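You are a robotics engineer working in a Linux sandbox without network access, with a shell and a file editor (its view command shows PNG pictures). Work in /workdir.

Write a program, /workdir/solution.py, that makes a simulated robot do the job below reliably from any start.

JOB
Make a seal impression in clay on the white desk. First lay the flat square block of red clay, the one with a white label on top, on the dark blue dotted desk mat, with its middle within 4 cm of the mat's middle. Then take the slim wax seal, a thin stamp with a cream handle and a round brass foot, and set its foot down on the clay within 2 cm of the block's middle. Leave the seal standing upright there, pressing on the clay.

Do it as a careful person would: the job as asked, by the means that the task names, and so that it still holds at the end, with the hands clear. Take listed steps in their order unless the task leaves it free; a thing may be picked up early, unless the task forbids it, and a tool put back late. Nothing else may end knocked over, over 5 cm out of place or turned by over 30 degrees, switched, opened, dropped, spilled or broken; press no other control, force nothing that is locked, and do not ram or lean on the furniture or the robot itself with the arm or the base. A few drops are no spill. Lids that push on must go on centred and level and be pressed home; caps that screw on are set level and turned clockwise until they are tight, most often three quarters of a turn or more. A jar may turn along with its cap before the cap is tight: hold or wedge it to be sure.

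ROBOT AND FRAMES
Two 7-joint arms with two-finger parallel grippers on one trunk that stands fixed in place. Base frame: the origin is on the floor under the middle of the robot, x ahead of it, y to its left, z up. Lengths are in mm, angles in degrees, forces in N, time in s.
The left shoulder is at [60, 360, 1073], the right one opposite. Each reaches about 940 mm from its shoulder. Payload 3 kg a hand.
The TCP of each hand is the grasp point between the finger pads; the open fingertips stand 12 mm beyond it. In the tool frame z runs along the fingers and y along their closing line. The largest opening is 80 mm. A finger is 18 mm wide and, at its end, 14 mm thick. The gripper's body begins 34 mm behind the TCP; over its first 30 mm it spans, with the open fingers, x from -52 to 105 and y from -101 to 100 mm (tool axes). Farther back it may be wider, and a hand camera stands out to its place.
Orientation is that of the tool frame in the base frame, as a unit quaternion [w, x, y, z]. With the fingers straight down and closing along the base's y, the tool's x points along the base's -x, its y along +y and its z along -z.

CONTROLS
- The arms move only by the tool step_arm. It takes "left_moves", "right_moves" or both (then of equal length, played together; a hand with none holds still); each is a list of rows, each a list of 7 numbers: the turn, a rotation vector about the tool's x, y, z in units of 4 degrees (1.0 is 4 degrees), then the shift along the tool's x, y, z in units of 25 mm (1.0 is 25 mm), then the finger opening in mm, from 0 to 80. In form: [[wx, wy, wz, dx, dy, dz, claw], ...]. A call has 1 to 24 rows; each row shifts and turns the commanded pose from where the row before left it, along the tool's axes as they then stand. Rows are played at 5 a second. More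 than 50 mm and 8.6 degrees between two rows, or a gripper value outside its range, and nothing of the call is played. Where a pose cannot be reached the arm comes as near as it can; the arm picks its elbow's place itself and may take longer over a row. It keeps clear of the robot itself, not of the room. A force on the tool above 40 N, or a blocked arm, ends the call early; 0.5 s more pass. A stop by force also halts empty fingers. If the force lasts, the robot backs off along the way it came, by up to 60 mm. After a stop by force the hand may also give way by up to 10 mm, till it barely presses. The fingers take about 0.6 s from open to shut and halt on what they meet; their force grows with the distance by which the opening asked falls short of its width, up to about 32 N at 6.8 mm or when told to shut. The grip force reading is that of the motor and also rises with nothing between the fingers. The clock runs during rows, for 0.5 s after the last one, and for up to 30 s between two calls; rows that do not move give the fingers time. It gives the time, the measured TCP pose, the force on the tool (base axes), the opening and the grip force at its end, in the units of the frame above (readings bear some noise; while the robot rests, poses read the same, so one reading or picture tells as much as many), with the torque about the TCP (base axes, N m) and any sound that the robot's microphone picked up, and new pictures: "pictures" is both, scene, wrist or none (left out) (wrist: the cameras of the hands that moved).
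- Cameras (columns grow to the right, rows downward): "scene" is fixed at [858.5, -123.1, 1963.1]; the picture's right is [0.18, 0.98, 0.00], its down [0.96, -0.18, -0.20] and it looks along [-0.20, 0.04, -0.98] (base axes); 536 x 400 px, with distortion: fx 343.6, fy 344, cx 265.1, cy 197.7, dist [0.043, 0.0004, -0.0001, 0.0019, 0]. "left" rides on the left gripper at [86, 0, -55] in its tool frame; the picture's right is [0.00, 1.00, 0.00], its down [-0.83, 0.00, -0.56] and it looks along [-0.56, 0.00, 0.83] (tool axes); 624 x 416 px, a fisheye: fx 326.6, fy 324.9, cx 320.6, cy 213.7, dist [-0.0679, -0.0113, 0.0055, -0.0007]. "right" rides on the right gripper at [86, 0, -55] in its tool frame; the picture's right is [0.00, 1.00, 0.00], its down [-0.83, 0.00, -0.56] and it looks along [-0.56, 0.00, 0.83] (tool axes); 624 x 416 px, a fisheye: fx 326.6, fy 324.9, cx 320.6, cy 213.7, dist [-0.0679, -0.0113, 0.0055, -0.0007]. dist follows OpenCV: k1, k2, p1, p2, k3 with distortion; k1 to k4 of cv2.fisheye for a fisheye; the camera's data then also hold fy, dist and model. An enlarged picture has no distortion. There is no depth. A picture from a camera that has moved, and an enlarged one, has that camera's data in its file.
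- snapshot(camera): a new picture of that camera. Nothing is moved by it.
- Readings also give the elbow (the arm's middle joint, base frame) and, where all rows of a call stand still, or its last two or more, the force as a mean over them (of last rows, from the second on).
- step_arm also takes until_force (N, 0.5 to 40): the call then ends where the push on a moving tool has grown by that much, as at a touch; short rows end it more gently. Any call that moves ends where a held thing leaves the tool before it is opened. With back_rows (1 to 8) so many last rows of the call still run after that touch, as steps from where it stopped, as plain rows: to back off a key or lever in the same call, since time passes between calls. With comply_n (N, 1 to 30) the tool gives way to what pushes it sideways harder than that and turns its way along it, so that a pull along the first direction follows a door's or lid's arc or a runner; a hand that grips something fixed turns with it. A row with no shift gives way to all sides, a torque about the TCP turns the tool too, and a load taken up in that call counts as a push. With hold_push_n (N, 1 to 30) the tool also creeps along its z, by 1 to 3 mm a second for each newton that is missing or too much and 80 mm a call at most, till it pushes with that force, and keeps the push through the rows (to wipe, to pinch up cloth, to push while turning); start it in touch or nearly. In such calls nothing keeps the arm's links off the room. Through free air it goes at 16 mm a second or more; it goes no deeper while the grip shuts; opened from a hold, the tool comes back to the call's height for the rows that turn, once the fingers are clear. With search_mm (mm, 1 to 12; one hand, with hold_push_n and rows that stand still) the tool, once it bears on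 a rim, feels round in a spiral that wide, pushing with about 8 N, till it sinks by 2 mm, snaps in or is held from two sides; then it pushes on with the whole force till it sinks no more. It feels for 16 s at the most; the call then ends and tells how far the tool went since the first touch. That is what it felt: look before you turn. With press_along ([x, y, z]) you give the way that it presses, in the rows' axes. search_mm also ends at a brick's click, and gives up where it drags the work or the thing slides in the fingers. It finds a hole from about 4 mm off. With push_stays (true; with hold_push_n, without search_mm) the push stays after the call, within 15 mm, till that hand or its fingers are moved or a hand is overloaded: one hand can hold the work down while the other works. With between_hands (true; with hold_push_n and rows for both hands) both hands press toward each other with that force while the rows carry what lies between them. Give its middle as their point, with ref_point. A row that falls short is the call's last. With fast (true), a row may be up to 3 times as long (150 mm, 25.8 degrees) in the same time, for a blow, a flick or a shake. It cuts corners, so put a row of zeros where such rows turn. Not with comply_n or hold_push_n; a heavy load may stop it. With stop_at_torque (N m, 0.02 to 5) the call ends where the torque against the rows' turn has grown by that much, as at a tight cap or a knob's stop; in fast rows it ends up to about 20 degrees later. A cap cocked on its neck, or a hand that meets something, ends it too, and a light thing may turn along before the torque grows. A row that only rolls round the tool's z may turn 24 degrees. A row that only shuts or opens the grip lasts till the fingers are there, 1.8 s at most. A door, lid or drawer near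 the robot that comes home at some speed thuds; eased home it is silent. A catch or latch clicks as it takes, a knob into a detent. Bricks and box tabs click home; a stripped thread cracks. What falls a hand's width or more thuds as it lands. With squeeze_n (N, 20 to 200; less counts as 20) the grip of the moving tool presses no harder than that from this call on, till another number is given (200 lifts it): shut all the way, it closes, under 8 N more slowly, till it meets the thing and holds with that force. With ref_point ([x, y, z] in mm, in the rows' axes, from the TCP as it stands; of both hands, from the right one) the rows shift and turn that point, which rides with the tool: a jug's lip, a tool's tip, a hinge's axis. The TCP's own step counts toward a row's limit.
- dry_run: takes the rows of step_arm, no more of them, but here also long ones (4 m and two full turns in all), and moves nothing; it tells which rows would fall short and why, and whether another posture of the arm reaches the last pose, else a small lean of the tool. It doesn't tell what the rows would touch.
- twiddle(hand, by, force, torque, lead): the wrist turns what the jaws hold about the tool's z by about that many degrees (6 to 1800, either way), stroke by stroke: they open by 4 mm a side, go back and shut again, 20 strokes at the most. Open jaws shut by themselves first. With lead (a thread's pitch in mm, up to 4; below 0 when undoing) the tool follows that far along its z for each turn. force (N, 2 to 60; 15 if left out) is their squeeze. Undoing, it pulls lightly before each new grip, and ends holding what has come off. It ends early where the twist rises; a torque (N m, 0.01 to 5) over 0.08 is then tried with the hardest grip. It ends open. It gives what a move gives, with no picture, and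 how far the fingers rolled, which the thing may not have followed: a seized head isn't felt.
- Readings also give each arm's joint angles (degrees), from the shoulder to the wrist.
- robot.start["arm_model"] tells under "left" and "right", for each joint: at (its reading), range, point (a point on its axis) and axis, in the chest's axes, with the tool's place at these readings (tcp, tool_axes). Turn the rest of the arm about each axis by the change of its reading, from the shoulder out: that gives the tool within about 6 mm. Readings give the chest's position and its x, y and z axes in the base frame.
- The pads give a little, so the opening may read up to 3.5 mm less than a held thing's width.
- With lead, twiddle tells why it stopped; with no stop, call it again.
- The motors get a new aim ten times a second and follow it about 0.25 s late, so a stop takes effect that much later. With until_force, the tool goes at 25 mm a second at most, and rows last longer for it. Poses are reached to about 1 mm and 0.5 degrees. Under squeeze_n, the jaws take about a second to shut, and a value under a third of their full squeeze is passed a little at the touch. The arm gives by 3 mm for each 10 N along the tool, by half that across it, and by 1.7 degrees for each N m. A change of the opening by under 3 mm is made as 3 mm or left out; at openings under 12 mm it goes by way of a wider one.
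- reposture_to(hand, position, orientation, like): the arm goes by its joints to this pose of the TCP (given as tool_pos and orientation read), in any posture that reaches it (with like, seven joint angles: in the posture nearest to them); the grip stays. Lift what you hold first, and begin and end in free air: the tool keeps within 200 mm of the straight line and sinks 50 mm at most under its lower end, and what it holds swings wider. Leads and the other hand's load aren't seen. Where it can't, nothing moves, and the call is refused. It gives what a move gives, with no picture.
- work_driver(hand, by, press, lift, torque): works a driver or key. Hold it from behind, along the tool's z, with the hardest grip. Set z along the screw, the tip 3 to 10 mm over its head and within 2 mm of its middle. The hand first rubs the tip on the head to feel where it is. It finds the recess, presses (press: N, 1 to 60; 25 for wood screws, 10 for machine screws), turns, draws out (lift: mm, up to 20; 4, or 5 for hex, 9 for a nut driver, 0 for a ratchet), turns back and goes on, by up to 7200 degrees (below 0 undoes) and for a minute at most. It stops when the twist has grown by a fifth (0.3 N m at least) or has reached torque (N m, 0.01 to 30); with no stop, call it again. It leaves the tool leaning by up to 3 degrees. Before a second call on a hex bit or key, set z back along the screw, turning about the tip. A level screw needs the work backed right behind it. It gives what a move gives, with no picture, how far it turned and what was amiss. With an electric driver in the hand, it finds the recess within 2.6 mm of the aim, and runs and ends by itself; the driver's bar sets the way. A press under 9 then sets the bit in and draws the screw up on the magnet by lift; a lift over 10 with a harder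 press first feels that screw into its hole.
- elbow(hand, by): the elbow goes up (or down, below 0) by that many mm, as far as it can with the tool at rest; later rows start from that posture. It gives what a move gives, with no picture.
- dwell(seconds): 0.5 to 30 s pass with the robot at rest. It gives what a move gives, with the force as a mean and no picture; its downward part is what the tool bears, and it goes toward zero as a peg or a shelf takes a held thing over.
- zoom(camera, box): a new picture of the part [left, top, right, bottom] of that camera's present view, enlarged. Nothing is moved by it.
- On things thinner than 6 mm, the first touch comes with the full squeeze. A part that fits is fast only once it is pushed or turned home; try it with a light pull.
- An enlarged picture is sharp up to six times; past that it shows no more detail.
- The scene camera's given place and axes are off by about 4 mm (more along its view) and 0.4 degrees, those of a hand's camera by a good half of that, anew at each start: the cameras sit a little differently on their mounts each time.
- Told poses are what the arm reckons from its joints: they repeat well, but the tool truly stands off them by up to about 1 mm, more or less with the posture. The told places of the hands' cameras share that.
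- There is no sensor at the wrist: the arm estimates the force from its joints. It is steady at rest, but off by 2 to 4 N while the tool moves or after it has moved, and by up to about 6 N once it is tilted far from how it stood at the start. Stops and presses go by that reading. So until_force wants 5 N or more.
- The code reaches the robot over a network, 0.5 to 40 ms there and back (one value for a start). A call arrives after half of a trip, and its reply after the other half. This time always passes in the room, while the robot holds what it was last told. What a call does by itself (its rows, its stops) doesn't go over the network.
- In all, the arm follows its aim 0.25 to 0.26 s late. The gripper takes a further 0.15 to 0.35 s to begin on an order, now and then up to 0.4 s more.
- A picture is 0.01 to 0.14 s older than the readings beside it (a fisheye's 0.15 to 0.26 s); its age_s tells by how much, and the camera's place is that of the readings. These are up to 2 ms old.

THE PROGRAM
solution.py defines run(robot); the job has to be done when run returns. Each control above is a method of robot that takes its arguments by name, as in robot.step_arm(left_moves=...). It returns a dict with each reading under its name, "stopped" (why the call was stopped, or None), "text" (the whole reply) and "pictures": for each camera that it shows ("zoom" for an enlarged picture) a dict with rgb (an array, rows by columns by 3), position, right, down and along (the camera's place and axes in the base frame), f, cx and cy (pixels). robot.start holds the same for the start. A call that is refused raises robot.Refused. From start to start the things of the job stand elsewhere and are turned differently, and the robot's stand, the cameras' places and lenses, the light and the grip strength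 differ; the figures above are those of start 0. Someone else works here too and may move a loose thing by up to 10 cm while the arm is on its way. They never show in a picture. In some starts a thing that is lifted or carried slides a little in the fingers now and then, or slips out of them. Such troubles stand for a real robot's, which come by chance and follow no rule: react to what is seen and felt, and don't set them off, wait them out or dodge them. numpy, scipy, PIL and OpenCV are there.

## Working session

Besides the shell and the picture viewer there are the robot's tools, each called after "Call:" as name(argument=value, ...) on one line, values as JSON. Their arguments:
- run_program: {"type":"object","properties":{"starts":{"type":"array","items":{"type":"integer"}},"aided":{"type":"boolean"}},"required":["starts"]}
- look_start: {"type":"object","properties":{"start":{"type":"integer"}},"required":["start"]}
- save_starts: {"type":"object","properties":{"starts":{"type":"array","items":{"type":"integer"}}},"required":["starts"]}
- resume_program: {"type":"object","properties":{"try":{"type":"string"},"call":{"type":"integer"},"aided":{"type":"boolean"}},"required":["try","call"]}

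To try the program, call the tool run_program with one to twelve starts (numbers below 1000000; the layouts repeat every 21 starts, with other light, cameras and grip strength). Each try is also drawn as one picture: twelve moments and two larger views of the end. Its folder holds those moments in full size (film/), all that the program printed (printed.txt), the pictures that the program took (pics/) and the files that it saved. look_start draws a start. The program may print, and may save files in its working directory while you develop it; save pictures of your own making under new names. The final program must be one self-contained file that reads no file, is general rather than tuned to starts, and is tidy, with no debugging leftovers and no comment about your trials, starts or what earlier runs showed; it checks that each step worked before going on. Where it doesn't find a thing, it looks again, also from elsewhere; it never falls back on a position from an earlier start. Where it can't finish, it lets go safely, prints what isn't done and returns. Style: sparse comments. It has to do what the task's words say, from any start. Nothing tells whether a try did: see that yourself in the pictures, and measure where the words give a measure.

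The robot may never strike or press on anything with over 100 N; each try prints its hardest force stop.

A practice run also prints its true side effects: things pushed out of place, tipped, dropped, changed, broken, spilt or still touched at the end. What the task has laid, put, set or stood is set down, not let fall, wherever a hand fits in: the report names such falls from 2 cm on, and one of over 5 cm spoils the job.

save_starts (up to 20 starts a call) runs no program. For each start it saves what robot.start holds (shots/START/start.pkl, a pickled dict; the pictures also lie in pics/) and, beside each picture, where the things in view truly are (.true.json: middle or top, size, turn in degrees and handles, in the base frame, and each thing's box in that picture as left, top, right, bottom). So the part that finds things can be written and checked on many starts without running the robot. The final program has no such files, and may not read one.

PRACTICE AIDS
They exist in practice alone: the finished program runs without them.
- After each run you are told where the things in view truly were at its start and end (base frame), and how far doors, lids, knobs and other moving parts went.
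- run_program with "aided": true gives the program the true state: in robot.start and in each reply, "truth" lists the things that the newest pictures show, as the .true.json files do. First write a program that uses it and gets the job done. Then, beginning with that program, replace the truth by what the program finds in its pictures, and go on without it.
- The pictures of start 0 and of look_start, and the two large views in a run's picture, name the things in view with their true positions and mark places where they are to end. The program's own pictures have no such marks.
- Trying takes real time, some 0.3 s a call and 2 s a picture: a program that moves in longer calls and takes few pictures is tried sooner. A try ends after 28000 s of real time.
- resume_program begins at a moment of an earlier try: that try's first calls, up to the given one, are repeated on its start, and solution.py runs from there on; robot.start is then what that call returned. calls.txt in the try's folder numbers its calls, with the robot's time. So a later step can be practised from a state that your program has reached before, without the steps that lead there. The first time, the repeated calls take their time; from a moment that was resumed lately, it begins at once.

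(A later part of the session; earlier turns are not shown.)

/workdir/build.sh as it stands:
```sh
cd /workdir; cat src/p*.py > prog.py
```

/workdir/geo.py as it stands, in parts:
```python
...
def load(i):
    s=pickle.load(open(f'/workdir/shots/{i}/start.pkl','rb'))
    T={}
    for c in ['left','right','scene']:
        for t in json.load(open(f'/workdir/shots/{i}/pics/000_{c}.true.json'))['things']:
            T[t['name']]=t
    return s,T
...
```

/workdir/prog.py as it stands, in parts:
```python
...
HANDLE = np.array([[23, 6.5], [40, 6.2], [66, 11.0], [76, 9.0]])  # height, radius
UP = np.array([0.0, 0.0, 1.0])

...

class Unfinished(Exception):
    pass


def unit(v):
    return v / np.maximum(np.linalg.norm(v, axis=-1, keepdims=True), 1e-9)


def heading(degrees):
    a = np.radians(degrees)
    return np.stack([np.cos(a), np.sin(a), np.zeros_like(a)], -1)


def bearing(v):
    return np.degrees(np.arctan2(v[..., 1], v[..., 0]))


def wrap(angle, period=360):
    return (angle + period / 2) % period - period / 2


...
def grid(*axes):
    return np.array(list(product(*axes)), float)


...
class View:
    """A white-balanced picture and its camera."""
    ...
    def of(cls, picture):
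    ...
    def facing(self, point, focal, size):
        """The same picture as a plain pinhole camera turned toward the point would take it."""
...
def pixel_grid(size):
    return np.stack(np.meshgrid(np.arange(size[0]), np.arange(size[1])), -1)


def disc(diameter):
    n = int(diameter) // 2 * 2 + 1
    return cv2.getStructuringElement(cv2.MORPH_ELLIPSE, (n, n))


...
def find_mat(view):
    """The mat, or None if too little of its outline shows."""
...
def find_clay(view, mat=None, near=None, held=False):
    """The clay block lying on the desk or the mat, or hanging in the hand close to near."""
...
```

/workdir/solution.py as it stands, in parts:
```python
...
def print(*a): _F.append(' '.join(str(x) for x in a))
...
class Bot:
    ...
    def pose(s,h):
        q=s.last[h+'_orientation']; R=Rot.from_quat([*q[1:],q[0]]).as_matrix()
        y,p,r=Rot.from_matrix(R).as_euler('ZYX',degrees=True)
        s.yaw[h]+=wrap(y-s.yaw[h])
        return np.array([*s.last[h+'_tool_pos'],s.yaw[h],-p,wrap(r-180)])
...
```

View /workdir/view/m.png

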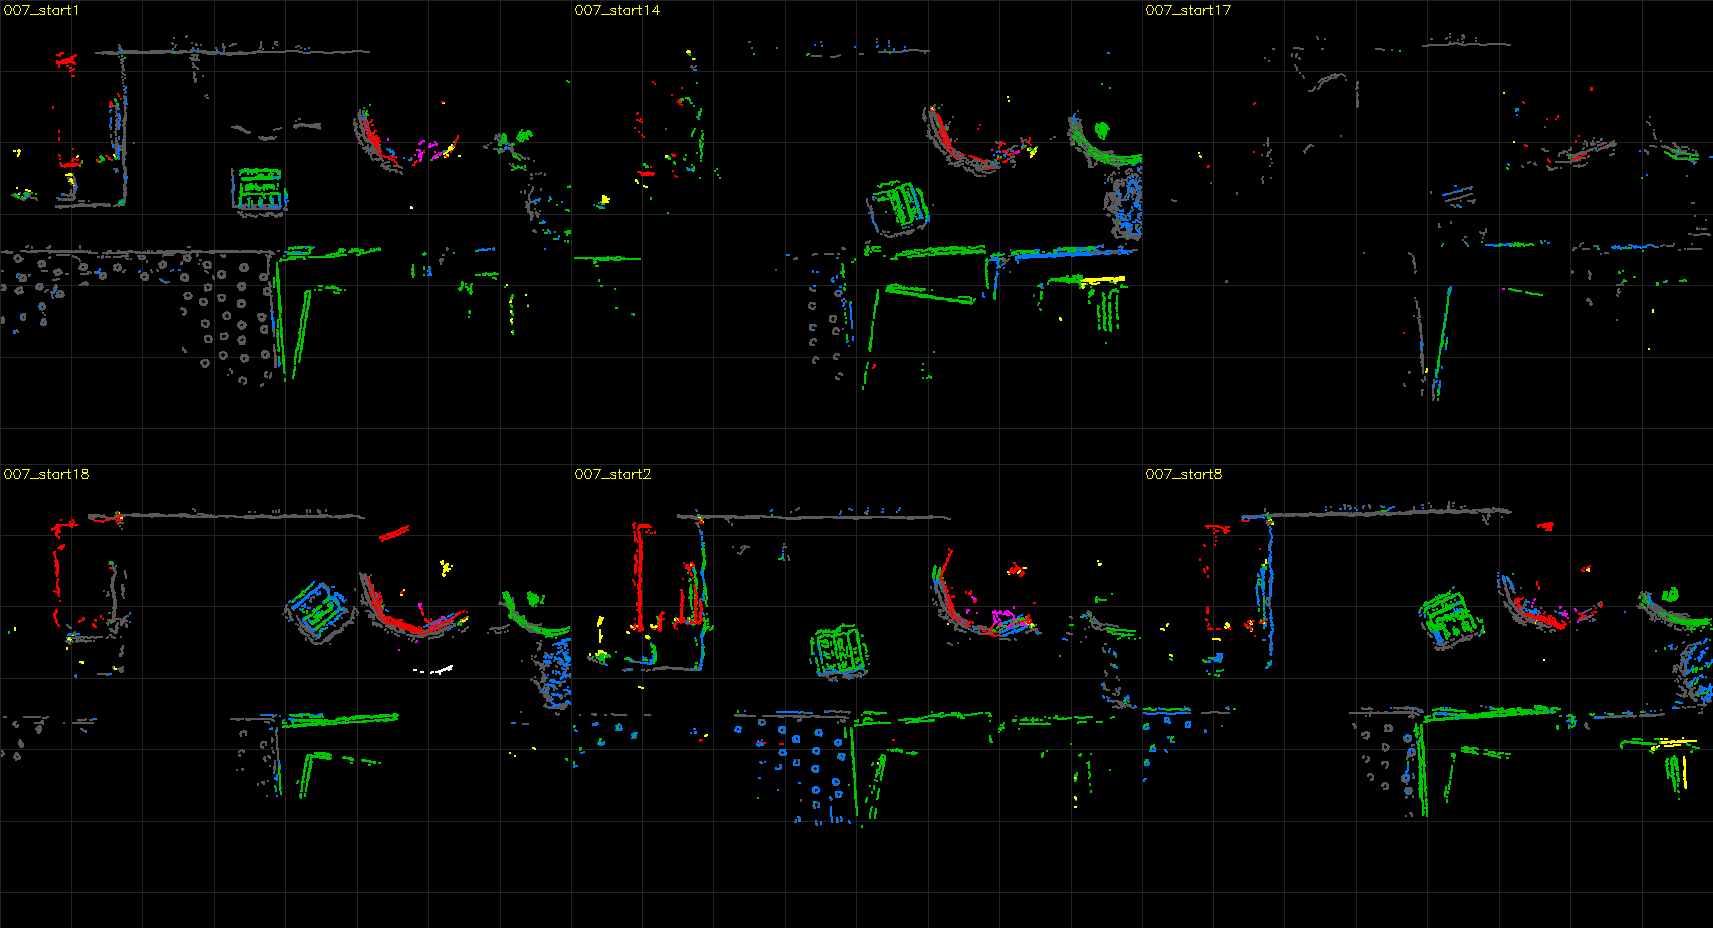

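```bash
cd /workdir && for s in 1 2 8 14; do grep -E "^(touch|drag|off|press)" runs/007_start$s/log.txt | cut -c1-330; echo; done; sed -n '/^def job/,$p' runs/007_start1/solution.py; grep -E "^(set|sset|down|sdown) " runs/005_start{2,3,5}/log.txt | cut -c1-260
```

```text
touch 22.0 right [912.7, -293.5, 781.2] F [0.0, -0.1, 1.2] w 79.9 0.1 J [-13.8, 76.7, 30.5, 56.0, -75.0, 25.0, -123.8] stopped in row 4 (right hand): the force on the tool changed by as much as was asked; the commanded pose now lies on the row's line, as far along as the tool got clay[918.0, -340.0, 758.0]y90.0t0 wax [816.0, 348
dragplain 24.1 right [851.4, -275.9, 781.0] F [5.8, -1.3, 5.5] w 79.9 0.1 J [-13.5, 63.3, 22.7, 76.6, -86.2, 19.2, -102.6] None clay[858.0, -323.0, 758.0]y90.0t0 wax [816.0, 348.0, 790.0]y-174.0t0 dott[683.0, -75.0, 751.0]y180.0t0 []
off 25.2 right [850.8, -274.9, 839.3] F [-0.3, -0.9, -0.1] w 79.9 0.0 J [-15.9, 56.3, 25.7, 82.0, -80.5, 21.2, -107.5] None clay[858.0, -323.0, 758.0]y90.0t0 wax [816.0, 348.0, 790.0]y-174.0t0 dott[683.0, -75.0, 751.0]y180.0t0 []

touch 22.1 right [869.4, -351.5, 781.4] F [1.0, -1.2, -1.1] w 80.0 0.1 J [-28.0, 71.0, 39.1, 72.8, -95.5, 27.9, -108.5] stopped in row 5 (right hand): the force on the tool changed by as much as was asked; the commanded pose now lies on the row's line, as far along as the tool got clay[872.0, -398.0, 758.0]y11.0t0 wax [548.0, 21
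dragplain 24.3 right [809.6, -329.3, 781.5] F [3.5, -1.5, 4.2] w 80.0 0.0 J [-29.4, 60.9, 36.0, 88.7, -104.9, 26.5, -91.8] None clay[813.0, -377.0, 758.0]y12.0t0 wax [548.0, 210.0, 790.0]y-148.0t0 dott[633.0, -125.0, 751.0]y180.0t0 []
off 25.2 right [809.1, -329.5, 840.2] F [2.4, -0.3, -1.1] w 80.0 0.0 J [-32.5, 54.4, 39.5, 93.4, -97.9, 27.8, -97.2] None clay[813.0, -377.0, 758.0]y11.0t0 wax [548.0, 210.0, 790.0]y-148.0t0 dott[633.0, -125.0, 751.0]y180.0t0 []

touch 20.9 right [951.9, -396.9, 797.2] F [1.7, 0.8, 0.9] w 79.9 0.1 J [-10.5, 91.9, 35.2, 24.2, -61.0, 34.6, -144.7] None clay[985.0, -436.0, 758.0]y113.0t0 wax [606.0, 296.0, 790.0]y-79.0t0 dott[633.0, -125.0, 751.0]y180.0t0 []
dragplain 23.0 right [893.7, -370.0, 796.5] F [1.0, 0.0, 0.6] w 79.9 0.1 J [-22.3, 70.1, 31.8, 66.2, -83.0, 26.9, -113.0] None clay[985.0, -436.0, 758.0]y113.0t0 wax [606.0, 296.0, 790.0]y-79.0t0 dott[633.0, -125.0, 751.0]y180.0t0 []
off 23.9 right [893.7, -370.4, 855.5] F [1.7, -0.3, -0.1] w 79.9 0.0 J [-24.4, 63.2, 34.1, 71.4, -78.8, 29.5, -116.2] None clay[985.0, -436.0, 758.0]y113.0t0 wax [606.0, 296.0, 790.0]y-79.0t0 dott[633.0, -125.0, 751.0]y180.0t0 []

touch 23.3 right [892.6, -386.6, 781.2] F [1.4, 0.0, 1.0] w 79.9 0.1 J [-25.5, 73.5, 35.4, 64.8, -86.6, 26.6, -115.7] stopped in row 4 (right hand): the force on the tool changed by as much as was asked; the commanded pose now lies on the row's line, as far along as the tool got clay[894.0, -433.0, 758.0]y18.0t0 wax [599.0, 313.
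drag 25.4 right [835.2, -361.1, 780.7] F [3.7, -0.5, 6.2] w 79.9 0.0 J [-25.9, 62.3, 30.2, 82.1, -96.9, 23.5, -97.0] None clay[841.0, -414.0, 758.0]y2.0t0 wax [599.0, 313.0, 790.0]y54.0t0 dott[683.0, -75.0, 751.0]y180.0t0 []
off 26.4 right [834.0, -361.5, 836.3] F [-0.4, -1.8, -3.2] w 79.9 0.0 J [-28.2, 55.5, 32.5, 87.2, -90.4, 24.3, -101.8] None clay[841.0, -414.0, 758.0]y2.0t0 wax [599.0, 313.0, 790.0]y54.0t0 dott[683.0, -75.0, 751.0]y180.0t0 []

def job(b):
    def get(n): return np.array(b.T[n]['centre']),b.T[n]['yaw']
    R,L='right','left'
    c,y=get('clay block'); m,_=get('dotted desk mat'); rad=azim(c-SH[R]); u=heading(rad); v=heading(rad+90)
    b.go('lsearch',L,[[m[0]-40,m[1]+400,990,180,0,0]],pictures='both')
    p=c-200*u; p[2]=1010; o=[360+rad,58,0]
    b.go('flip',R,[[520,-340,1000,300,0,0],[*p,*o]])
    for d in (0*u,70*v,-70*u-30*UP,-70*v,40*u+60*UP):
        b.go('survey',R,[[*(p+d),*o]],pictures='wrist')
    lean=38; F=frame(360+rad-10,lean)
    def at(dz,back=0):
        tip=c-12*u-back*u; tip[2]=766+dz
        return [*(tip-F@[-9,47,12]),360+rad-10,lean,0]
    b.go('hover',R,[at(80,40)],pictures='wrist')
    b.go('hover',R,[at(25)],pictures='wrist')
    b.r.dwell(seconds=1.5); b.snap('again',R); c,y=get('clay block')
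    b.go('hover',R,[at(10)],pictures='wrist')
    b.go('touch',R,[at(-6)],step=4,until_force=5,pictures='wrist')
    q=b.pose(R); q[:3]+=-60*u+20*v
    if sum(c)%2<1: b.go('drag',R,[q],step=8,hold_push_n=6,press_along=[float(x) for x in -F[2]],pictures='wrist')
    else:
        q[2]-=1.5; b.go('dragplain',R,[q],step=8,pictures='wrist')
    q=b.pose(R); q[2]+=60; b.go('off',R,[q],pictures='wrist')
runs/005_start2/log.txt:down 12.1 right [870.8, -398.7, 767.0] F [0.2, -1.8, 0.2] w 80.0 0.0 J [-13.2, 65.7, 13.8, 69.2, -10.9, 25.1, -191.9] None clay[871.0, -398.0, 758.0]y11.0t0 wax [548.0, 210.0, 790.0]y-148.0t0 dott[633.0, -125.0, 751.0]y180.0t0 []
runs/005_start2/log.txt:set 22.6 right [633.9, -125.2, 772.8] F [0.2, -0.3, -1.2] w 55.6 21.5 J [29.3, 38.5, -8.2, 122.7, -11.9, -2.6, -155.3] stopped in row 2 (right hand): the force on the tool changed by as much as was asked; the commanded pose now lies on 
runs/005_start2/log.txt:sdown 32.1 left [547.7, 209.0, 813.9] F [1.9, 0.5, 0.8] w 80.0 0.0 J [18.8, 20.8, -0.6, 143.5, 5.5, 0.8, -4.4] None clay[633.0, -124.0, 761.0]y11.0t0 wax [548.0, 210.0, 790.0]y-148.0t0 dott[633.0, -125.0, 751.0]y-180.0t0 []
runs/005_start2/log.txt:sset 42.8 left [633.6, -124.7, 838.0] F [0.8, 1.6, 0.1] w 21.6 21.9 J [38.9, 46.2, 1.4, 89.4, -1.5, 29.6, 0.8] stopped in row 1 (left hand): the force on the tool changed by as much as was asked; the commanded pose now lies on the row's
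runs/005_start3/log.txt:down 12.2 right [926.1, -372.0, 768.3] F [-0.8, -0.4, -0.4] w 80.0 0.1 J [-7.3, 79.9, 12.7, 43.7, -9.5, 29.8, -189.7] None clay[926.0, -372.0, 758.0]y99.0t0 wax [762.0, 349.0, 790.0]y102.0t0 dott[633.0, -75.0, 751.0]y180.0t0 []
runs/005_start3/log.txt:set 22.9 right [634.0, -75.9, 773.2] F [-0.3, -1.3, -1.0] w 55.6 21.0 J [44.5, 42.9, -18.9, 120.3, -10.9, -7.8, -144.1] stopped in row 2 (right hand): the force on the tool changed by as much as was asked; the commanded pose now lies on
runs/005_start3/log.txt:sdown 33.0 left [761.9, 348.7, 813.6] F [-0.7, -2.0, 0.0] w 80.0 0.0 J [2.5, 41.7, -1.6, 102.5, 2.1, 20.7, -1.4] None clay[633.0, -76.0, 761.0]y99.0t0 wax [762.0, 349.0, 790.0]y102.0t0 dott[633.0, -75.0, 751.0]y-180.0t0 []
runs/005_start3/log.txt:sset 44.1 left [632.9, -75.3, 839.9] F [0.2, -0.7, -0.8] w 21.6 23.0 J [31.1, 41.4, 6.5, 98.4, -8.6, 25.8, 5.4] stopped in row 1 (left hand): the force on the tool changed by as much as was asked; the commanded pose now lies on the row'
runs/005_start5/log.txt:down 13.6 right [923.9, -394.9, 768.4] F [0.0, 0.3, -0.2] w 80.0 0.0 J [-7.8, 78.5, 10.4, 46.2, -8.9, 28.0, -186.2] None clay[923.0, -395.0, 758.0]y-85.0t0 wax [583.0, 262.0, 790.0]y-9.0t0 dott[633.0, -125.0, 751.0]y180.0t0 []
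runs/005_start5/log.txt:set 23.5 right [634.2, -125.4, 771.8] F [0.3, 2.1, 0.0] w 55.4 26.7 J [42.1, 41.6, -19.9, 124.4, -8.6, -10.3, -146.5] stopped in row 2 (right hand): the force on the tool changed by as much as was asked; the commanded pose now lies on t
runs/005_start5/log.txt:sdown 33.1 left [583.4, 262.0, 813.6] F [-0.4, -0.5, 3.7] w 80.0 0.0 J [13.6, 23.0, -1.9, 139.4, 5.9, 2.6, -4.4] None clay[633.0, -125.0, 761.0]y-85.0t0 wax [583.0, 262.0, 790.0]y-9.0t0 dott[633.0, -125.0, 751.0]y180.0t0 []
runs/005_start5/log.txt:sset 41.7 left [633.7, -125.6, 832.5] F [-4.4, -0.8, 3.2] w 19.7 27.2 J [38.3, 46.9, 2.3, 89.2, -2.5, 28.9, 1.2] stopped in row 1 (left hand): the force on the tool changed by as much as was asked; the commanded pose now lies on the row
```

```bash
cd /workdir && rm src/p3_room.py && cat > src/p3_arm.py <<'E'


# ---------------------------------------------------------------- arms

def frames(poses):
    """The tool's axes, as columns, for each pose."""
    angles = poses[..., 3:] * [1, -1, 1] + [0, 0, 180]
    matrices = Rotation.from_euler("ZYX", angles.reshape(-1, 3), degrees=True).as_matrix()
    return matrices.reshape(*angles.shape, 3)


def angles_of(rotation, near_yaw):
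    yaw, pitch, roll = rotation.as_euler("ZYX", degrees=True)
    return np.array([near_yaw + wrap(yaw - near_yaw), -pitch, wrap(roll - 180)])


def shifted(poses, by):
    return poses + np.concatenate([by, np.zeros_like(by)], -1)


def placing(poses, point):
    """Hand poses that bring a point of the tool frame to where the given poses have the TCP."""
    return shifted(poses, -frames(poses) @ point)


def path(stops, step, turn=7.5):
    poses = [stops[0]]
    for a, b in zip(stops, stops[1:]):
        count = max(np.linalg.norm((b - a)[:3]) / step, np.linalg.norm((b - a)[3:]) / turn, 1)
        poses.extend(np.linspace(a, b, int(np.ceil(count)) + 1)[1:])
    return np.array(poses)


def hand_boxes(opening):
    """Fingers, body, side box, camera, flange lug and wrist, as boxes in the tool frame."""
    w = opening / 2
    finger = np.array([[[-10, w, -14], [10, w + 14, 12]], [[-11, w, -34], [11, w + 27, -14]]])
    rest = [[[-22, -103, -110], [24, 103, -34]], [[-54, -16, -84], [-22, 16, -42]],
            [[24, -16, -85], [112, 16, -47]], [[-20, 46, -155], [20, 93, -115]],
            [[-50, -50, -290], [50, 50, -110]]]
    return np.concatenate([finger, finger * [1, -1, 1], rest])


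def box_skin(box, spacing=13):
    points = grid(*[np.linspace(a, b, int(np.ceil(abs(b - a) / spacing)) + 1) for a, b in box.T])
    return points[np.isclose(points[:, None], box).any((1, 2))]


def hand_skin(opening):
    return np.concatenate([box_skin(box) for box in hand_boxes(opening)])


class Arm:
    def __init__(self, robot, side):
        self.robot, self.side = robot, side
        self.sign = 1 if side == "left" else -1
        self.shoulder = np.array(robot.start["chest position"]) + [60, 360 * self.sign, 0]
        self.camera_ahead = 180 - 180 * self.sign  # the yaw for it that the wrist can roll to
        self.camera_error = None
        self.claw = OPEN
        self.pose = np.array([0, 0, 0, 180.0, 0, 0])
        self.read(robot.start)

    def read(self, reply):
        w, x, y, z = reply[self.side + "_orientation"]
        angles = angles_of(Rotation.from_quat([x, y, z, w]), self.pose[3])
        self.pose = np.r_[reply[self.side + "_tool_pos"], angles]
        self.width = reply[self.side + "_grip_width"]
        return reply

    def play(self, rows, **options):
        return self.read(self.robot.step_arm(**{self.side + "_moves": rows}, **options))

    def rows(self, poses):
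        back = frames(poses[:-1]).transpose(0, 2, 1)
        turns = Rotation.from_matrix(back @ frames(poses[1:])).as_rotvec(degrees=True)
        shifts = (back @ np.diff(poses[:, :3], axis=0)[..., None])[..., 0]
        return np.c_[turns / 4, shifts / 25, np.full(len(turns), self.claw)].tolist()

    def move(self, *stops, step=35, touch=None):
        """Go through the stops; with touch (N), tells whether a touch ended the move."""
        poses = path([self.pose, *stops], step)
        options = {"until_force": touch} if touch else {}
        for k in range(0, len(poses) - 1, 24):
            stopped = self.play(self.rows(poses[k:k + 25]), **options)["stopped"]
            if stopped and touch:
                return True
            if stopped:
                raise Setback(f"the {self.side} arm was {stopped}")
        if np.linalg.norm((self.pose - poses[-1])[:3]) > 12:
            raise Setback(f"the {self.side} arm fell short")
        return False

    def touch_down(self, depth, force=6):
        """Sink until two touches in a row agree; tells whether something was met."""
        bottom, last = shifted(self.pose, -depth * UP), np.inf
        for _ in range(4):
            if not self.move(bottom, step=4, touch=force):
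                return False
            if last - self.pose[2] < 2:
                break
            last = self.pose[2]
        return True

    def grip(self, opening):
        self.claw = opening
        self.play([[0, 0, 0, 0, 0, 0, opening]] * 2, squeeze_n=SQUEEZE)

    def holds(self):
        return self.claw == 0 and self.width > 7

    def look(self):
        """A picture taken at rest, with the hand itself and the lens's rim blacked out."""
        view = View.of(self.play([[0, 0, 0, 0, 0, 0, self.claw]] * 2, pictures="wrist")["pictures"][self.side])
        frame, pixels = frames(self.pose), pixel_grid(view.rgb.shape[1::-1])
        eye, rays = (view.position - self.pose[:3]) @ frame, view.rays(pixels) @ frame + 1e-9
        hidden = np.linalg.norm(pixels - view.centre, axis=-1) > view.rgb.shape[1] / 2
        for box in hand_boxes(self.width)[:5]:
            crossings = (box[:, None, None] - eye) / rays
            hidden |= crossings.min(0).max(-1).clip(0) < crossings.max(0).min(-1)
        view.rgb = np.maximum(view.rgb, 1) * (cv2.dilate(np.uint8(hidden), disc(9)) == 0)[..., None]
        if self.camera_error is not None:
            view.position -= frame @ self.camera_error
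        return view

    def outward(self, points):
        return bearing(points[..., :3] - self.shoulder)

    def raised(self, poses, up, back=0.0):
        return shifted(poses, up * UP - back * heading(self.outward(poses)))

    def may_reach(self, poses):
        """A quick estimate from the arm's stretch and the roll of its wrist."""
        along = frames(poses)[..., 2]
        home = self.shoulder - (poses[..., :3] - 207 * along)
        wrist = 88 * unit(home - along * (home * along).sum(-1, keepdims=True))
        roll = poses[..., 3] - self.outward(poses) - 180 + 45 * self.sign
        return (np.linalg.norm(home - wrist, axis=-1) < 712) & (np.abs(roll) < 164)

    def reaches(self, stops):
        rows = self.rows(path([self.pose, *stops], 200, 45))
        return "every row is in reach" in self.robot.dry_run(**{self.side + "_moves": rows})["text"]
E
cat > src/p4_room.py <<'E'


# ---------------------------------------------------------------- obstacles

def edge_points(views, target):
    """Places of the edges that the first view shows, from their parallax in the other views."""
    focal, size, window = 240.0, (720, 560), (7, 7)
    way = target - views[0].position
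    flats = [v.facing(v.position + way, focal, size) for v in views]
    first = flats[0]
    shades = [np.sqrt(flat.rgb.mean(-1) + 8) for flat in flats]
    details = [cv2.GaussianBlur(s, (0, 0), 0.8) - cv2.GaussianBlur(s, (0, 0), 2.5) for s in shades]
    usable = [cv2.erode(np.uint8(flat.rgb.max(-1) > 0), disc(13)) for flat in flats]
    edges = cv2.Canny(np.uint8(cv2.GaussianBlur(first.rgb, (0, 0), 0.9).clip(0, 255)), 12, 30, L2gradient=True)
    rows, columns = np.nonzero(edges * usable[0])

    def local(a, b):
        return cv2.blur(a * b, window)[rows, columns]

    nearness = np.linspace(1 / 2500, 1 / 130, 150)
    own = local(details[0], details[0])
    score = np.zeros((len(nearness), len(rows)))
    for k, (n, near) in product(range(1, len(flats)), enumerate(nearness)):
        x, y, z = first.axes @ (first.position - flats[k].position) * near
        warp = np.c_[np.eye(2), first.centre * z + focal * np.array([x, y])] / (1 + z)
        other, seen = (cv2.warpAffine(image[k], warp, size, flags=cv2.INTER_LINEAR | cv2.WARP_INVERSE_MAP)
                       for image in (details, usable))
        alike = local(details[0], other) / np.sqrt(own * local(other, other) + 1e-8)
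        score[n] += np.where(seen[rows, columns], alike, 0.6) / (len(flats) - 1)
    steps = np.arange(len(nearness))
    best = score.argmax(0).clip(1, steps[-2])
    before, peak, after = (score[best + d, np.arange(len(best))] for d in (-1, 0, 1))
    rival = np.where(np.abs(steps[:, None] - best) > 4, score, -1).max(0)
    sure = (peak > 0.78) & (peak - rival > 0.08) & (best > 1) & (best < steps[-2])
    exact = best + 0.5 * (before - after) / np.minimum(before - 2 * peak + after, -1e-6)
    return (first.position + first.rays(np.c_[columns, rows]) / np.interp(exact, steps, nearness)[:, None])[sure]
E
python - <<'E'
s=open('/workdir/src/p1_head.py').read()
s=s.replace("UP = np.array","OPEN, SQUEEZE = 80.0, 30\nUP = np.array")
s=s.replace('''class Unfinished(Exception):
    pass
''','''class Setback(Exception):
    """A step went wrong; the job is taken up again from a fresh look."""
''')
open('/workdir/src/p1_head.py','w').write(s)
E
sh build.sh
cat > dev_survey.py <<'E'

import pickle
def run(robot):
    L,R=Arm(robot,'left'),Arm(robot,'right')
    L.move(np.array([480,330,980,180,0,0.]))
    v=View.of(robot.snapshot(camera='scene')['pictures']['scene']); mat=find_mat(v); clay=find_clay(v,mat)
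    rad=R.outward(clay.middle); u=heading(rad); side=heading(rad+90)
    base=np.r_[clay.middle-215*u+265*UP,360+rad,64,0]
    R.move(np.array([520,-340,1000,300,0,0.]),base)
    rise=0.8*u+0.6*UP
    views=[]
    for a,b in((0,0),(50,0),(50,-50),(0,-50)):
        R.move(shifted(base,a*side+b*rise)); w=R.look(); views.append(vars(w))
    T={t['name']:t for t in robot.start['truth']}
    pickle.dump((views,T),open('survey.pkl','wb')); print(mat is not None,R.pose.round())
E
cat prog.py dev_survey.py > solution.py; python -c "
import pickle; s=pickle.load(open('shots/0/start.pkl','rb')); print([k for k in s])"
```

```text
['stopped', 'text', 't', 'left_tool_pos', 'left_orientation', 'left_ft_force', 'left_wrist_torque', 'left_grip_width', 'left_grasp_force', 'left_joint angles', 'left_elbow', 'right_tool_pos', 'right_orientation', 'right_ft_force', 'right_wrist_torque', 'right_grip_width', 'right_grasp_force', 'right_joint angles', 'right_elbow', 'chest position', 'chest axes', 'pictures', 'arm_model']
```

Call:
run_program(starts=[0,3,4,7,8,10,13,17,18], aided=true)

```text
start 0: the program ran to its end; ended at 19 s after 12 calls; force stops 0; side effects: none; picture: runs/008_start0/film.png
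truly, at the start (base frame, mm): clay block middle [871.0, -327.0, 758.0], turned 29.0 degrees; dotted desk mat middle [633.0, -25.0, 751.0], turned 180.0 degrees; wax seal middle [895.0, 421.0, 790.0], turned 57.0 degrees; sliding window middle [496.0, -937.0, 1087.0], slid to 0.0 (shut 0.0, open 450.0); painted stone middle [185.0, -872.0, 769.0], turned 180.0 degrees; pen case lid middle [640.0, -670.0, 805.0], turned to -0.0 degrees (shut 0.0, open 110.0); fineliner middle [639.0, -655.0, 791.0], turned -177.0 degrees; fineliner middle [640.0, -670.0, 791.0], turned -177.0 degrees; pen case middle [640.0, -670.0, 793.0], turned -177.0 degrees; fineliner middle [641.0, -685.0, 791.0], turned -177.0 degrees; spiral diary middle [630.0, -650.0, 775.0], turned 176.0 degrees; card folder middle [640.0, -650.0, 758.0], turned -178.0 degrees; staple box middle [870.0, -20.0, 794.0], turned 180.0 degrees; market leaflet middle [-40.0, -812.0, 883.0], its own corners [[20.0, -782.0, 797.0], [-100.0, -782.0, 797.0], [-100.0, -819.0, 976.0], [20.0, -819.0, 976.0]], 21% lying open; binder clip middle [933.0, 160.0, 756.0], turned -158.0 degrees; note pad middle [620.0, -410.0, 774.0], turned 171.0 degrees
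truly, at the end (base frame, mm): clay block middle [871.0, -327.0, 758.0], turned 29.0 degrees; dotted desk mat middle [633.0, -25.0, 751.0], turned 180.0 degrees; wax seal middle [895.0, 421.0, 790.0], turned 57.0 degrees; note pad middle [620.0, -410.0, 774.0], turned 171.0 degrees; order pad middle [640.0, -418.0, 766.0], turned -176.0 degrees; spiral sketchbook middle [635.0, -420.0, 756.0], turned 177.0 degrees; flower pen middle [955.0, -485.0, 872.0], turned 180.0 degrees; flower pen middle [935.0, -535.0, 855.0], turned 180.0 degrees; fineliner middle [639.0, -655.0, 791.0], turned -177.0 degrees; spiral diary middle [630.0, -650.0, 775.0], turned 176.0 degrees; pen case lid middle [640.0, -670.0, 805.0], turned to -0.0 degrees (shut 0.0, open 110.0); fineliner middle [640.0, -670.0, 791.0], turned -177.0 degrees; pen case middle [640.0, -670.0, 793.0], turned -177.0 degrees; card folder middle [640.0, -650.0, 758.0], turned -178.0 degrees; fineliner middle [641.0, -685.0, 791.0], turned -177.0 degrees; pen holder middle [975.0, -510.0, 812.0], turned 180.0 degrees
truly, parts that move: sliding window slides from 0 (shut) to 450 (open) mm: 0 at the start, 0 to 0 on the way, 0 at the end; pen case lid turns from 0 (shut) to 110 (open) degrees: -0 at the start, -0 to -0 on the way, -0 at the end
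True [ 629. -337.  985.  362.   64.    0.]

start 3: the program ran to its end; ended at 18 s after 12 calls; force stops 0; side effects: none; picture: runs/008_start3/film.png
truly, at the start (base frame, mm): clay block middle [926.0, -372.0, 758.0], turned 99.0 degrees; dotted desk mat middle [633.0, -75.0, 751.0], turned 180.0 degrees; wax seal middle [762.0, 349.0, 790.0], turned 102.0 degrees; note pad middle [620.0, -460.0, 774.0], turned 171.0 degrees; order pad middle [640.0, -468.0, 766.0], turned -176.0 degrees; spiral sketchbook middle [635.0, -470.0, 756.0], turned 177.0 degrees; spiral diary middle [630.0, -700.0, 775.0], turned 176.0 degrees; fineliner middle [639.0, -705.0, 791.0], turned -177.0 degrees; pen case lid middle [640.0, -719.0, 805.0], turned to -0.0 degrees (shut 0.0, open 110.0); card folder middle [640.0, -700.0, 758.0], turned -178.0 degrees; fineliner middle [640.0, -720.0, 791.0], turned -177.0 degrees; pen case middle [640.0, -720.0, 793.0], turned -177.0 degrees; fineliner middle [641.0, -735.0, 791.0], turned -177.0 degrees
truly, at the end (base frame, mm): clay block middle [926.0, -372.0, 758.0], turned 99.0 degrees; dotted desk mat middle [633.0, -75.0, 751.0], turned 180.0 degrees; wax seal middle [762.0, 349.0, 790.0], turned 102.0 degrees; note pad middle [620.0, -460.0, 774.0], turned 171.0 degrees; order pad middle [640.0, -468.0, 766.0], turned -176.0 degrees; spiral sketchbook middle [635.0, -470.0, 756.0], turned 177.0 degrees; flower pen middle [955.0, -535.0, 872.0], turned -180.0 degrees; flower pen middle [935.0, -585.0, 855.0], turned -180.0 degrees; fineliner middle [639.0, -705.0, 791.0], turned -177.0 degrees; spiral diary middle [630.0, -700.0, 775.0], turned 176.0 degrees; pen case lid middle [640.0, -719.0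, 805.0], turned to -0.0 degrees (shut 0.0, open 110.0); sticker pack middle [950.0, -130.0, 830.0], turned 180.0 degrees; fineliner middle [640.0, -720.0, 791.0], turned -177.0 degrees; card folder middle [640.0, -700.0, 758.0], turned -178.0 degrees; pen case middle [640.0, -720.0, 793.0], turned -177.0 degrees; staple box middle [870.0, -70.0, 794.0], turned 180.0 degrees
truly, parts that move: pen case lid turns from 0 (shut) to 110 (open) degrees: -0 at the start, -0 to -0 on the way, -0 at the end; stapler arm turns from 0 (shut) to 6 (open) degrees: -0 at the start, -0 to -0 on the way, -0 at the end
True [ 663. -367.  985.  359.   64.    0.]

start 4: the program ran to its end; ended at 20 s after 12 calls; force stops 0; side effects: none; picture: runs/008_start4/film.png
truly, at the start (base frame, mm): clay block middle [834.0, -368.0, 758.0], turned 119.0 degrees; dotted desk mat middle [633.0, -75.0, 751.0], turned 180.0 degrees; wax seal middle [542.0, 354.0, 790.0], turned -12.0 degrees; painted stone middle [185.0, -922.0, 769.0], turned -180.0 degrees; sliding window middle [496.0, -986.0, 1087.0], slid to 0.0 (shut 0.0, open 450.0); pen case lid middle [640.0, -719.0, 805.0], turned to -0.0 degrees (shut 0.0, open 110.0); fineliner middle [639.0, -705.0, 791.0], turned -177.0 degrees; spiral diary middle [630.0, -700.0, 775.0], turned 176.0 degrees; fineliner middle [640.0, -720.0, 791.0], turned -177.0 degrees; pen case middle [640.0, -720.0, 793.0], turned -177.0 degrees; fineliner middle [641.0, -735.0, 791.0], turned -177.0 degrees; card folder middle [640.0, -700.0, 758.0], turned -178.0 degrees; market leaflet middle [-40.0, -862.0, 883.0], its own corners [[20.0, -832.0, 797.0], [-100.0, -832.0, 797.0], [-100.0, -869.0, 976.0], [20.0, -869.0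, 976.0]], 21% lying open; note pad middle [620.0, -460.0, 774.0], turned 171.0 degrees
truly, at the end (base frame, mm): clay block middle [834.0, -368.0, 758.0], turned 119.0 degrees; dotted desk mat middle [633.0, -75.0, 751.0], turned 180.0 degrees; wax seal middle [542.0, 354.0, 790.0], turned -12.0 degrees; note pad middle [620.0, -460.0, 774.0], turned 171.0 degrees; order pad middle [640.0, -468.0, 766.0], turned -176.0 degrees; spiral sketchbook middle [635.0, -470.0, 756.0], turned 177.0 degrees; fineliner middle [639.0, -705.0, 791.0], turned -177.0 degrees; spiral diary middle [630.0, -700.0, 775.0], turned 176.0 degrees; pen case lid middle [640.0, -719.0, 805.0], turned to -0.0 degrees (shut 0.0, open 110.0); fineliner middle [640.0, -720.0, 791.0], turned -177.0 degrees; card folder middle [640.0, -700.0, 758.0], turned -178.0 degrees; pen case middle [640.0, -720.0, 793.0], turned -177.0 degrees; flower pen middle [955.0, -535.0, 872.0], turned -180.0 degrees; fineliner middle [641.0, -735.0, 791.0], turned -177.0 degrees; flower pen middle [935.0, -585.0, 855.0], turned -180.0 degrees
truly, parts that move: sliding window slides from 0 (shut) to 450 (open) mm: 0 at the start, 0 to 0 on the way, 0 at the end; pen case lid turns from 0 (shut) to 110 (open) degrees: -0 at the start, -0 to -0 on the way, -0 at the end
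True [ 577. -369.  985.  360.   64.   -0.]

start 7: the program ran to its end; ended at 20 s after 12 calls; force stops 0; side effects: none; picture: runs/008_start7/film.png
truly, at the start (base frame, mm): clay block middle [885.0, -343.0, 758.0], turned -48.0 degrees; dotted desk mat middle [633.0, -75.0, 751.0], turned 180.0 degrees; wax seal middle [529.0, 292.0, 790.0], turned -24.0 degrees; note pad middle [620.0, -460.0, 774.0], turned 171.0 degrees; order pad middle [640.0, -468.0, 766.0], turned -176.0 degrees; spiral sketchbook middle [635.0, -470.0, 756.0], turned 177.0 degrees; staple box middle [870.0, -70.0, 794.0], turned 180.0 degrees; stapler arm middle [933.0, -16.0, 792.0], turned to -0.0 degrees (shut 0.0, open 6.0); binder clip middle [933.0, 110.0, 756.0], turned -158.0 degrees; binder clip middle [935.0, 80.0, 756.0], turned 158.0 degrees; binder clip middle [938.0, 50.0, 756.0], turned 174.0 degrees; clip case lid middle [980.0, 85.0, 771.0], turned to -0.0 degrees (shut 0.0, open 110.0); stapler middle [940.0, -15.0, 765.0], turned -84.0 degrees; binder clip middle [977.0, 114.0, 756.0], turned -175.0 degrees; clear organiser middle [950.0, -100.0, 817.0], turned 180.0 degrees; binder clip middle [980.0, 84.0, 756.0], turned -176.0 degrees
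truly, at the end (base frame, mm): clay block middle [885.0, -343.0, 758.0], turned -48.0 degrees; dotted desk mat middle [633.0, -75.0, 751.0], turned 180.0 degrees; wax seal middle [529.0, 292.0, 790.0], turned -24.0 degrees; note pad middle [620.0, -460.0, 774.0], turned 171.0 degrees; order pad middle [640.0, -468.0, 766.0], turned -176.0 degrees; spiral sketchbook middle [635.0, -470.0, 756.0], turned 177.0 degrees; flower pen middle [955.0, -535.0, 872.0], turned 180.0 degrees; flower pen middle [935.0, -585.0, 855.0], turned 180.0 degrees; fineliner middle [639.0, -705.0, 791.0], turned -177.0 degrees; spiral diary middle [630.0, -700.0, 775.0], turned 176.0 degrees; pen case lid middle [640.0, -720.0, 805.0], turned to -0.0 degrees (shut 0.0, open 110.0); card folder middle [640.0, -700.0, 758.0], turned -178.0 degrees; fineliner middle [640.0, -720.0, 791.0], turned -177.0 degrees; pen case middle [640.0, -720.0, 793.0], turned -177.0 degrees; staple box middle [870.0, -70.0, 794.0], turned 180.0 degrees; sticker pack middle [950.0, -130.0, 830.0], turned 180.0 degrees
truly, parts that move: stapler arm turns from 0 (shut) to 6 (open) degrees: -0 at the start, -0 to -0 on the way, -0 at the end; clip case lid turns from 0 (shut) to 110 (open) degrees: -0 at the start, -0 to -0 on the way, -0 at the end; pen case lid turns from 0 (shut) to 110 (open) degrees: -0 at the start, -0 to -0 on the way, -0 at the end
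True [ 624. -351.  985.  361.   64.   -0.]

start 8: the program ran to its end; ended at 19 s after 12 calls; force stops 0; side effects: none; picture: runs/008_start8/film.png
truly, at the start (base frame, mm): clay block middle [911.0, -455.0, 758.0], turned 114.0 degrees; dotted desk mat middle [633.0, -125.0, 751.0], turned 180.0 degrees; wax seal middle [606.0, 296.0, 790.0], turned -79.0 degrees; note pad middle [620.0, -510.0, 774.0], turned 171.0 degrees; order pad middle [640.0, -518.0, 766.0], turned -176.0 degrees; spiral sketchbook middle [635.0, -520.0, 756.0], turned 177.0 degrees
truly, at the end (base frame, mm): clay block middle [911.0, -455.0, 758.0], turned 114.0 degrees; dotted desk mat middle [633.0, -125.0, 751.0], turned 180.0 degrees; wax seal middle [606.0, 296.0, 790.0], turned -79.0 degrees; note pad middle [620.0, -510.0, 774.0], turned 171.0 degrees; order pad middle [640.0, -518.0, 766.0], turned -176.0 degrees; spiral sketchbook middle [635.0, -520.0, 756.0], turned 177.0 degrees; flower pen middle [955.0, -585.0, 872.0], turned -180.0 degrees; flower pen middle [935.0, -635.0, 855.0], turned -180.0 degrees; fineliner middle [639.0, -755.0, 791.0], turned -177.0 degrees; spiral diary middle [630.0, -750.0, 775.0], turned 176.0 degrees; pen case lid middle [640.0, -769.0, 805.0], turned to -0.0 degrees (shut 0.0, open 110.0); fineliner middle [640.0, -770.0, 791.0], turned -177.0 degrees; card folder middle [640.0, -750.0, 758.0], turned -178.0 degrees; pen case middle [640.0, -770.0, 793.0], turned -177.0 degrees; sticker pack middle [950.0, -180.0, 830.0], turned 180.0 degrees; fineliner middle [641.0, -785.0, 791.0], turned -177.0 degrees
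truly, parts that move: pen case lid turns from 0 (shut) to 110 (open) degrees: -0 at the start, -0 to -0 on the way, -0 at the end; stapler arm turns from 0 (shut) to 6 (open) degrees: -0 at the start, -0 to -0 on the way, -0 at the end
True [ 652. -418.  985.  354.   64.   -0.]

start 10: the program ran to its end; ended at 20 s after 12 calls; force stops 0; side effects: none; picture: runs/008_start10/film.png
truly, at the start (base frame, mm): clay block middle [871.0, -409.0, 758.0], turned -127.0 degrees; dotted desk mat middle [633.0, -75.0, 751.0], turned 180.0 degrees; wax seal middle [694.0, 239.0, 790.0], turned -96.0 degrees; note pad middle [620.0, -460.0, 774.0], turned 171.0 degrees; order pad middle [640.0, -468.0, 766.0], turned -176.0 degrees; spiral sketchbook middle [635.0, -470.0, 756.0], turned 177.0 degrees; staple box middle [870.0, -70.0, 794.0], turned 180.0 degrees; fineliner middle [639.0, -705.0, 791.0], turned -177.0 degrees; spiral diary middle [630.0, -700.0, 775.0], turned 176.0 degrees; pen case lid middle [640.0, -719.0, 805.0], turned to -0.0 degrees (shut 0.0, open 110.0); fineliner middle [640.0, -720.0, 791.0], turned -177.0 degrees; pen case middle [640.0, -720.0, 793.0], turned -177.0 degrees
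truly, at the end (base frame, mm): clay block middle [871.0, -409.0, 758.0], turned -127.0 degrees; dotted desk mat middle [633.0, -75.0, 751.0], turned 180.0 degrees; wax seal middle [694.0, 239.0, 790.0], turned -96.0 degrees; note pad middle [620.0, -460.0, 774.0], turned 171.0 degrees; order pad middle [640.0, -468.0, 766.0], turned -176.0 degrees; spiral sketchbook middle [635.0, -470.0, 756.0], turned 177.0 degrees; flower pen middle [955.0, -535.0, 872.0], turned -180.0 degrees; fineliner middle [639.0, -705.0, 791.0], turned -177.0 degrees; spiral diary middle [630.0, -700.0, 775.0], turned 176.0 degrees; pen case lid middle [640.0, -719.0, 805.0], turned to -0.0 degrees (shut 0.0, open 110.0); flower pen middle [935.0, -585.0, 855.0], turned -180.0 degrees; fineliner middle [640.0, -720.0, 791.0], turned -177.0 degrees; pen case middle [640.0, -720.0, 793.0], turned -177.0 degrees; card folder middle [640.0, -700.0, 758.0], turned -178.0 degrees; fineliner middle [641.0, -735.0, 791.0], turned -177.0 degrees; pen holder middle [975.0, -560.0, 812.0], turned 180.0 degrees
truly, parts that move: pen case lid turns from 0 (shut) to 110 (open) degrees: -0 at the start, -0 to -0 on the way, -0 at the end
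True [ 621. -395.  984.  356.   64.    0.]

start 13: the program ran to its end; ended at 17 s after 12 calls; force stops 0; side effects: none; picture: runs/008_start13/film.png
truly, at the start (base frame, mm): clay block middle [907.0, -363.0, 758.0], turned 73.0 degrees; dotted desk mat middle [633.0, -25.0, 751.0], turned 180.0 degrees; wax seal middle [798.0, 401.0, 790.0], turned -142.0 degrees; sliding window middle [496.0, -937.0, 1087.0], slid to 0.0 (shut 0.0, open 450.0); painted stone middle [185.0, -872.0, 769.0], turned 180.0 degrees; pen case lid middle [640.0, -670.0, 805.0], turned to -0.0 degrees (shut 0.0, open 110.0); fineliner middle [639.0, -655.0, 791.0], turned -177.0 degrees; fineliner middle [640.0, -670.0, 791.0], turned -177.0 degrees; fineliner middle [641.0, -685.0, 791.0], turned -177.0 degrees; pen case middle [640.0, -670.0, 793.0], turned -177.0 degrees; spiral diary middle [630.0, -650.0, 775.0], turned 176.0 degrees; card folder middle [640.0, -650.0, 758.0], turned -178.0 degrees; staple box middle [870.0, -20.0, 794.0], turned 180.0 degrees; market leaflet middle [-40.0, -812.0, 883.0], its own corners [[20.0, -782.0, 797.0], [-100.0, -782.0, 797.0], [-100.0, -819.0, 976.0], [20.0, -819.0, 976.0]], 21% lying open; binder clip middle [935.0, 130.0, 756.0], turned 158.0 degrees; stapler arm middle [933.0, 34.0, 792.0], turned to -0.0 degrees (shut 0.0, open 6.0)
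truly, at the end (base frame, mm): clay block middle [907.0, -363.0, 758.0], turned 73.0 degrees; dotted desk mat middle [633.0, -25.0, 751.0], turned 180.0 degrees; wax seal middle [798.0, 401.0, 790.0], turned -142.0 degrees; note pad middle [620.0, -410.0, 774.0], turned 171.0 degrees; order pad middle [640.0, -418.0, 766.0], turned -176.0 degrees; spiral sketchbook middle [635.0, -420.0, 756.0], turned 177.0 degrees; flower pen middle [955.0, -485.0, 872.0], turned 180.0 degrees; flower pen middle [935.0, -535.0, 855.0], turned 180.0 degrees; fineliner middle [639.0, -655.0, 791.0], turned -177.0 degrees; pen case lid middle [640.0, -670.0, 805.0], turned to -0.0 degrees (shut 0.0, open 110.0); spiral diary middle [630.0, -650.0, 775.0], turned 176.0 degrees; fineliner middle [640.0, -670.0, 791.0], turned -177.0 degrees; pen case middle [640.0, -670.0, 793.0], turned -177.0 degrees; card folder middle [640.0, -650.0, 758.0], turned -178.0 degrees; fineliner middle [641.0, -685.0, 791.0], turned -177.0 degrees; pen holder middle [975.0, -510.0, 812.0], turned 180.0 degrees
truly, parts that move: sliding window slides from 0 (shut) to 450 (open) mm: 0 at the start, 0 to 0 on the way, 0 at the end; pen case lid turns from 0 (shut) to 110 (open) degrees: -0 at the start, -0 to -0 on the way, -0 at the end; stapler arm turns from 0 (shut) to 6 (open) degrees: -0 at the start, -0 to -0 on the way, -0 at the end
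False [ 652. -364.  985.  359.   64.    0.]

start 17: the program ran to its end; ended at 20 s after 12 calls; force stops 0; side effects: none; picture: runs/008_start17/film.png
truly, at the start (base frame, mm): clay block middle [833.0, -470.0, 758.0], turned 104.0 degrees; dotted desk mat middle [633.0, -125.0, 751.0], turned 180.0 degrees; wax seal middle [875.0, 277.0, 790.0], turned 148.0 degrees; painted stone middle [185.0, -972.0, 769.0], turned -180.0 degrees; pen case lid middle [640.0, -769.0, 805.0], turned to -0.0 degrees (shut 0.0, open 110.0); spiral diary middle [630.0, -750.0, 775.0], turned 176.0 degrees; sliding window middle [496.0, -1036.0, 1087.0], slid to 0.0 (shut 0.0, open 450.0); fineliner middle [639.0, -755.0, 791.0], turned -177.0 degrees; fineliner middle [640.0, -770.0, 791.0], turned -177.0 degrees; pen case middle [640.0, -770.0, 793.0], turned -177.0 degrees; fineliner middle [641.0, -785.0, 791.0], turned -177.0 degrees; card folder middle [640.0, -750.0, 758.0], turned -178.0 degrees; note pad middle [620.0, -510.0, 774.0], turned 171.0 degrees; binder clip middle [933.0, 61.0, 756.0], turned -157.0 degrees
truly, at the end (base frame, mm): clay block middle [833.0, -470.0, 758.0], turned 104.0 degrees; dotted desk mat middle [633.0, -125.0, 751.0], turned 180.0 degrees; wax seal middle [875.0, 277.0, 790.0], turned 148.0 degrees; note pad middle [620.0, -510.0, 774.0], turned 171.0 degrees; order pad middle [640.0, -518.0, 766.0], turned -176.0 degrees; spiral sketchbook middle [635.0, -520.0, 756.0], turned 177.0 degrees; fineliner middle [639.0, -755.0, 791.0], turned -177.0 degrees; spiral diary middle [630.0, -750.0, 775.0], turned 176.0 degrees; pen case lid middle [640.0, -769.0, 805.0], turned to -0.0 degrees (shut 0.0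, open 110.0); fineliner middle [640.0, -770.0, 791.0], turned -177.0 degrees; card folder middle [640.0, -750.0, 758.0], turned -178.0 degrees; pen case middle [640.0, -770.0, 793.0], turned -177.0 degrees; fineliner middle [641.0, -785.0, 791.0], turned -177.0 degrees; flower pen middle [955.0, -585.0, 872.0], turned -180.0 degrees; flower pen middle [935.0, -635.0, 855.0], turned -180.0 degrees
truly, parts that move: pen case lid turns from 0 (shut) to 110 (open) degrees: -0 at the start, -0 to -0 on the way, -0 at the end; sliding window slides from 0 (shut) to 450 (open) mm: 0 at the start, 0 to 0 on the way, 0 at the end
True [ 576. -432.  985.  352.   64.   -0.]

start 18: the program ran to its end; ended at 19 s after 12 calls; force stops 0; side effects: none; picture: runs/008_start18/film.png
truly, at the start (base frame, mm): clay block middle [927.0, -422.0, 758.0], turned -51.0 degrees; dotted desk mat middle [633.0, -75.0, 751.0], turned 180.0 degrees; wax seal middle [833.0, 312.0, 790.0], turned -19.0 degrees; painted stone middle [185.0, -922.0, 769.0], turned -180.0 degrees; sliding window middle [496.0, -986.0, 1087.0], slid to 0.0 (shut 0.0, open 450.0); pen case lid middle [640.0, -719.0, 805.0], turned to -0.0 degrees (shut 0.0, open 110.0); spiral diary middle [630.0, -700.0, 775.0], turned 176.0 degrees; fineliner middle [639.0, -705.0, 791.0], turned -177.0 degrees; fineliner middle [640.0, -720.0, 791.0], turned -177.0 degrees; pen case middle [640.0, -720.0, 793.0], turned -177.0 degrees; fineliner middle [641.0, -735.0, 791.0], turned -177.0 degrees; card folder middle [640.0, -700.0, 758.0], turned -178.0 degrees; note pad middle [620.0, -460.0, 774.0], turned 171.0 degrees
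truly, at the end (base frame, mm): clay block middle [927.0, -422.0, 758.0], turned -51.0 degrees; dotted desk mat middle [633.0, -75.0, 751.0], turned 180.0 degrees; wax seal middle [833.0, 312.0, 790.0], turned -19.0 degrees; note pad middle [620.0, -460.0, 774.0], turned 171.0 degrees; order pad middle [640.0, -468.0, 766.0], turned -176.0 degrees; spiral sketchbook middle [635.0, -470.0, 756.0], turned 177.0 degrees; flower pen middle [955.0, -535.0, 872.0], turned -180.0 degrees; flower pen middle [935.0, -585.0, 855.0], turned -180.0 degrees; fineliner middle [639.0, -705.0, 791.0], turned -177.0 degrees; pen case lid middle [640.0, -719.0, 805.0], turned to -0.0 degrees (shut 0.0, open 110.0); spiral diary middle [630.0, -700.0, 775.0], turned 176.0 degrees; fineliner middle [640.0, -720.0, 791.0], turned -177.0 degrees; pen case middle [640.0, -720.0, 793.0], turned -177.0 degrees; card folder middle [640.0, -700.0, 758.0], turned -178.0 degrees; pen holder middle [975.0, -560.0, 812.0], turned 180.0 degrees; fineliner middle [641.0, -735.0, 791.0], turned -177.0 degrees
truly, parts that move: sliding window slides from 0 (shut) to 450 (open) mm: 0 at the start, 0 to 0 on the way, 0 at the end; pen case lid turns from 0 (shut) to 110 (open) degrees: -0 at the start, -0 to -0 on the way, -0 at the end
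True [ 677. -405.  985.  356.   64.    0.]
```

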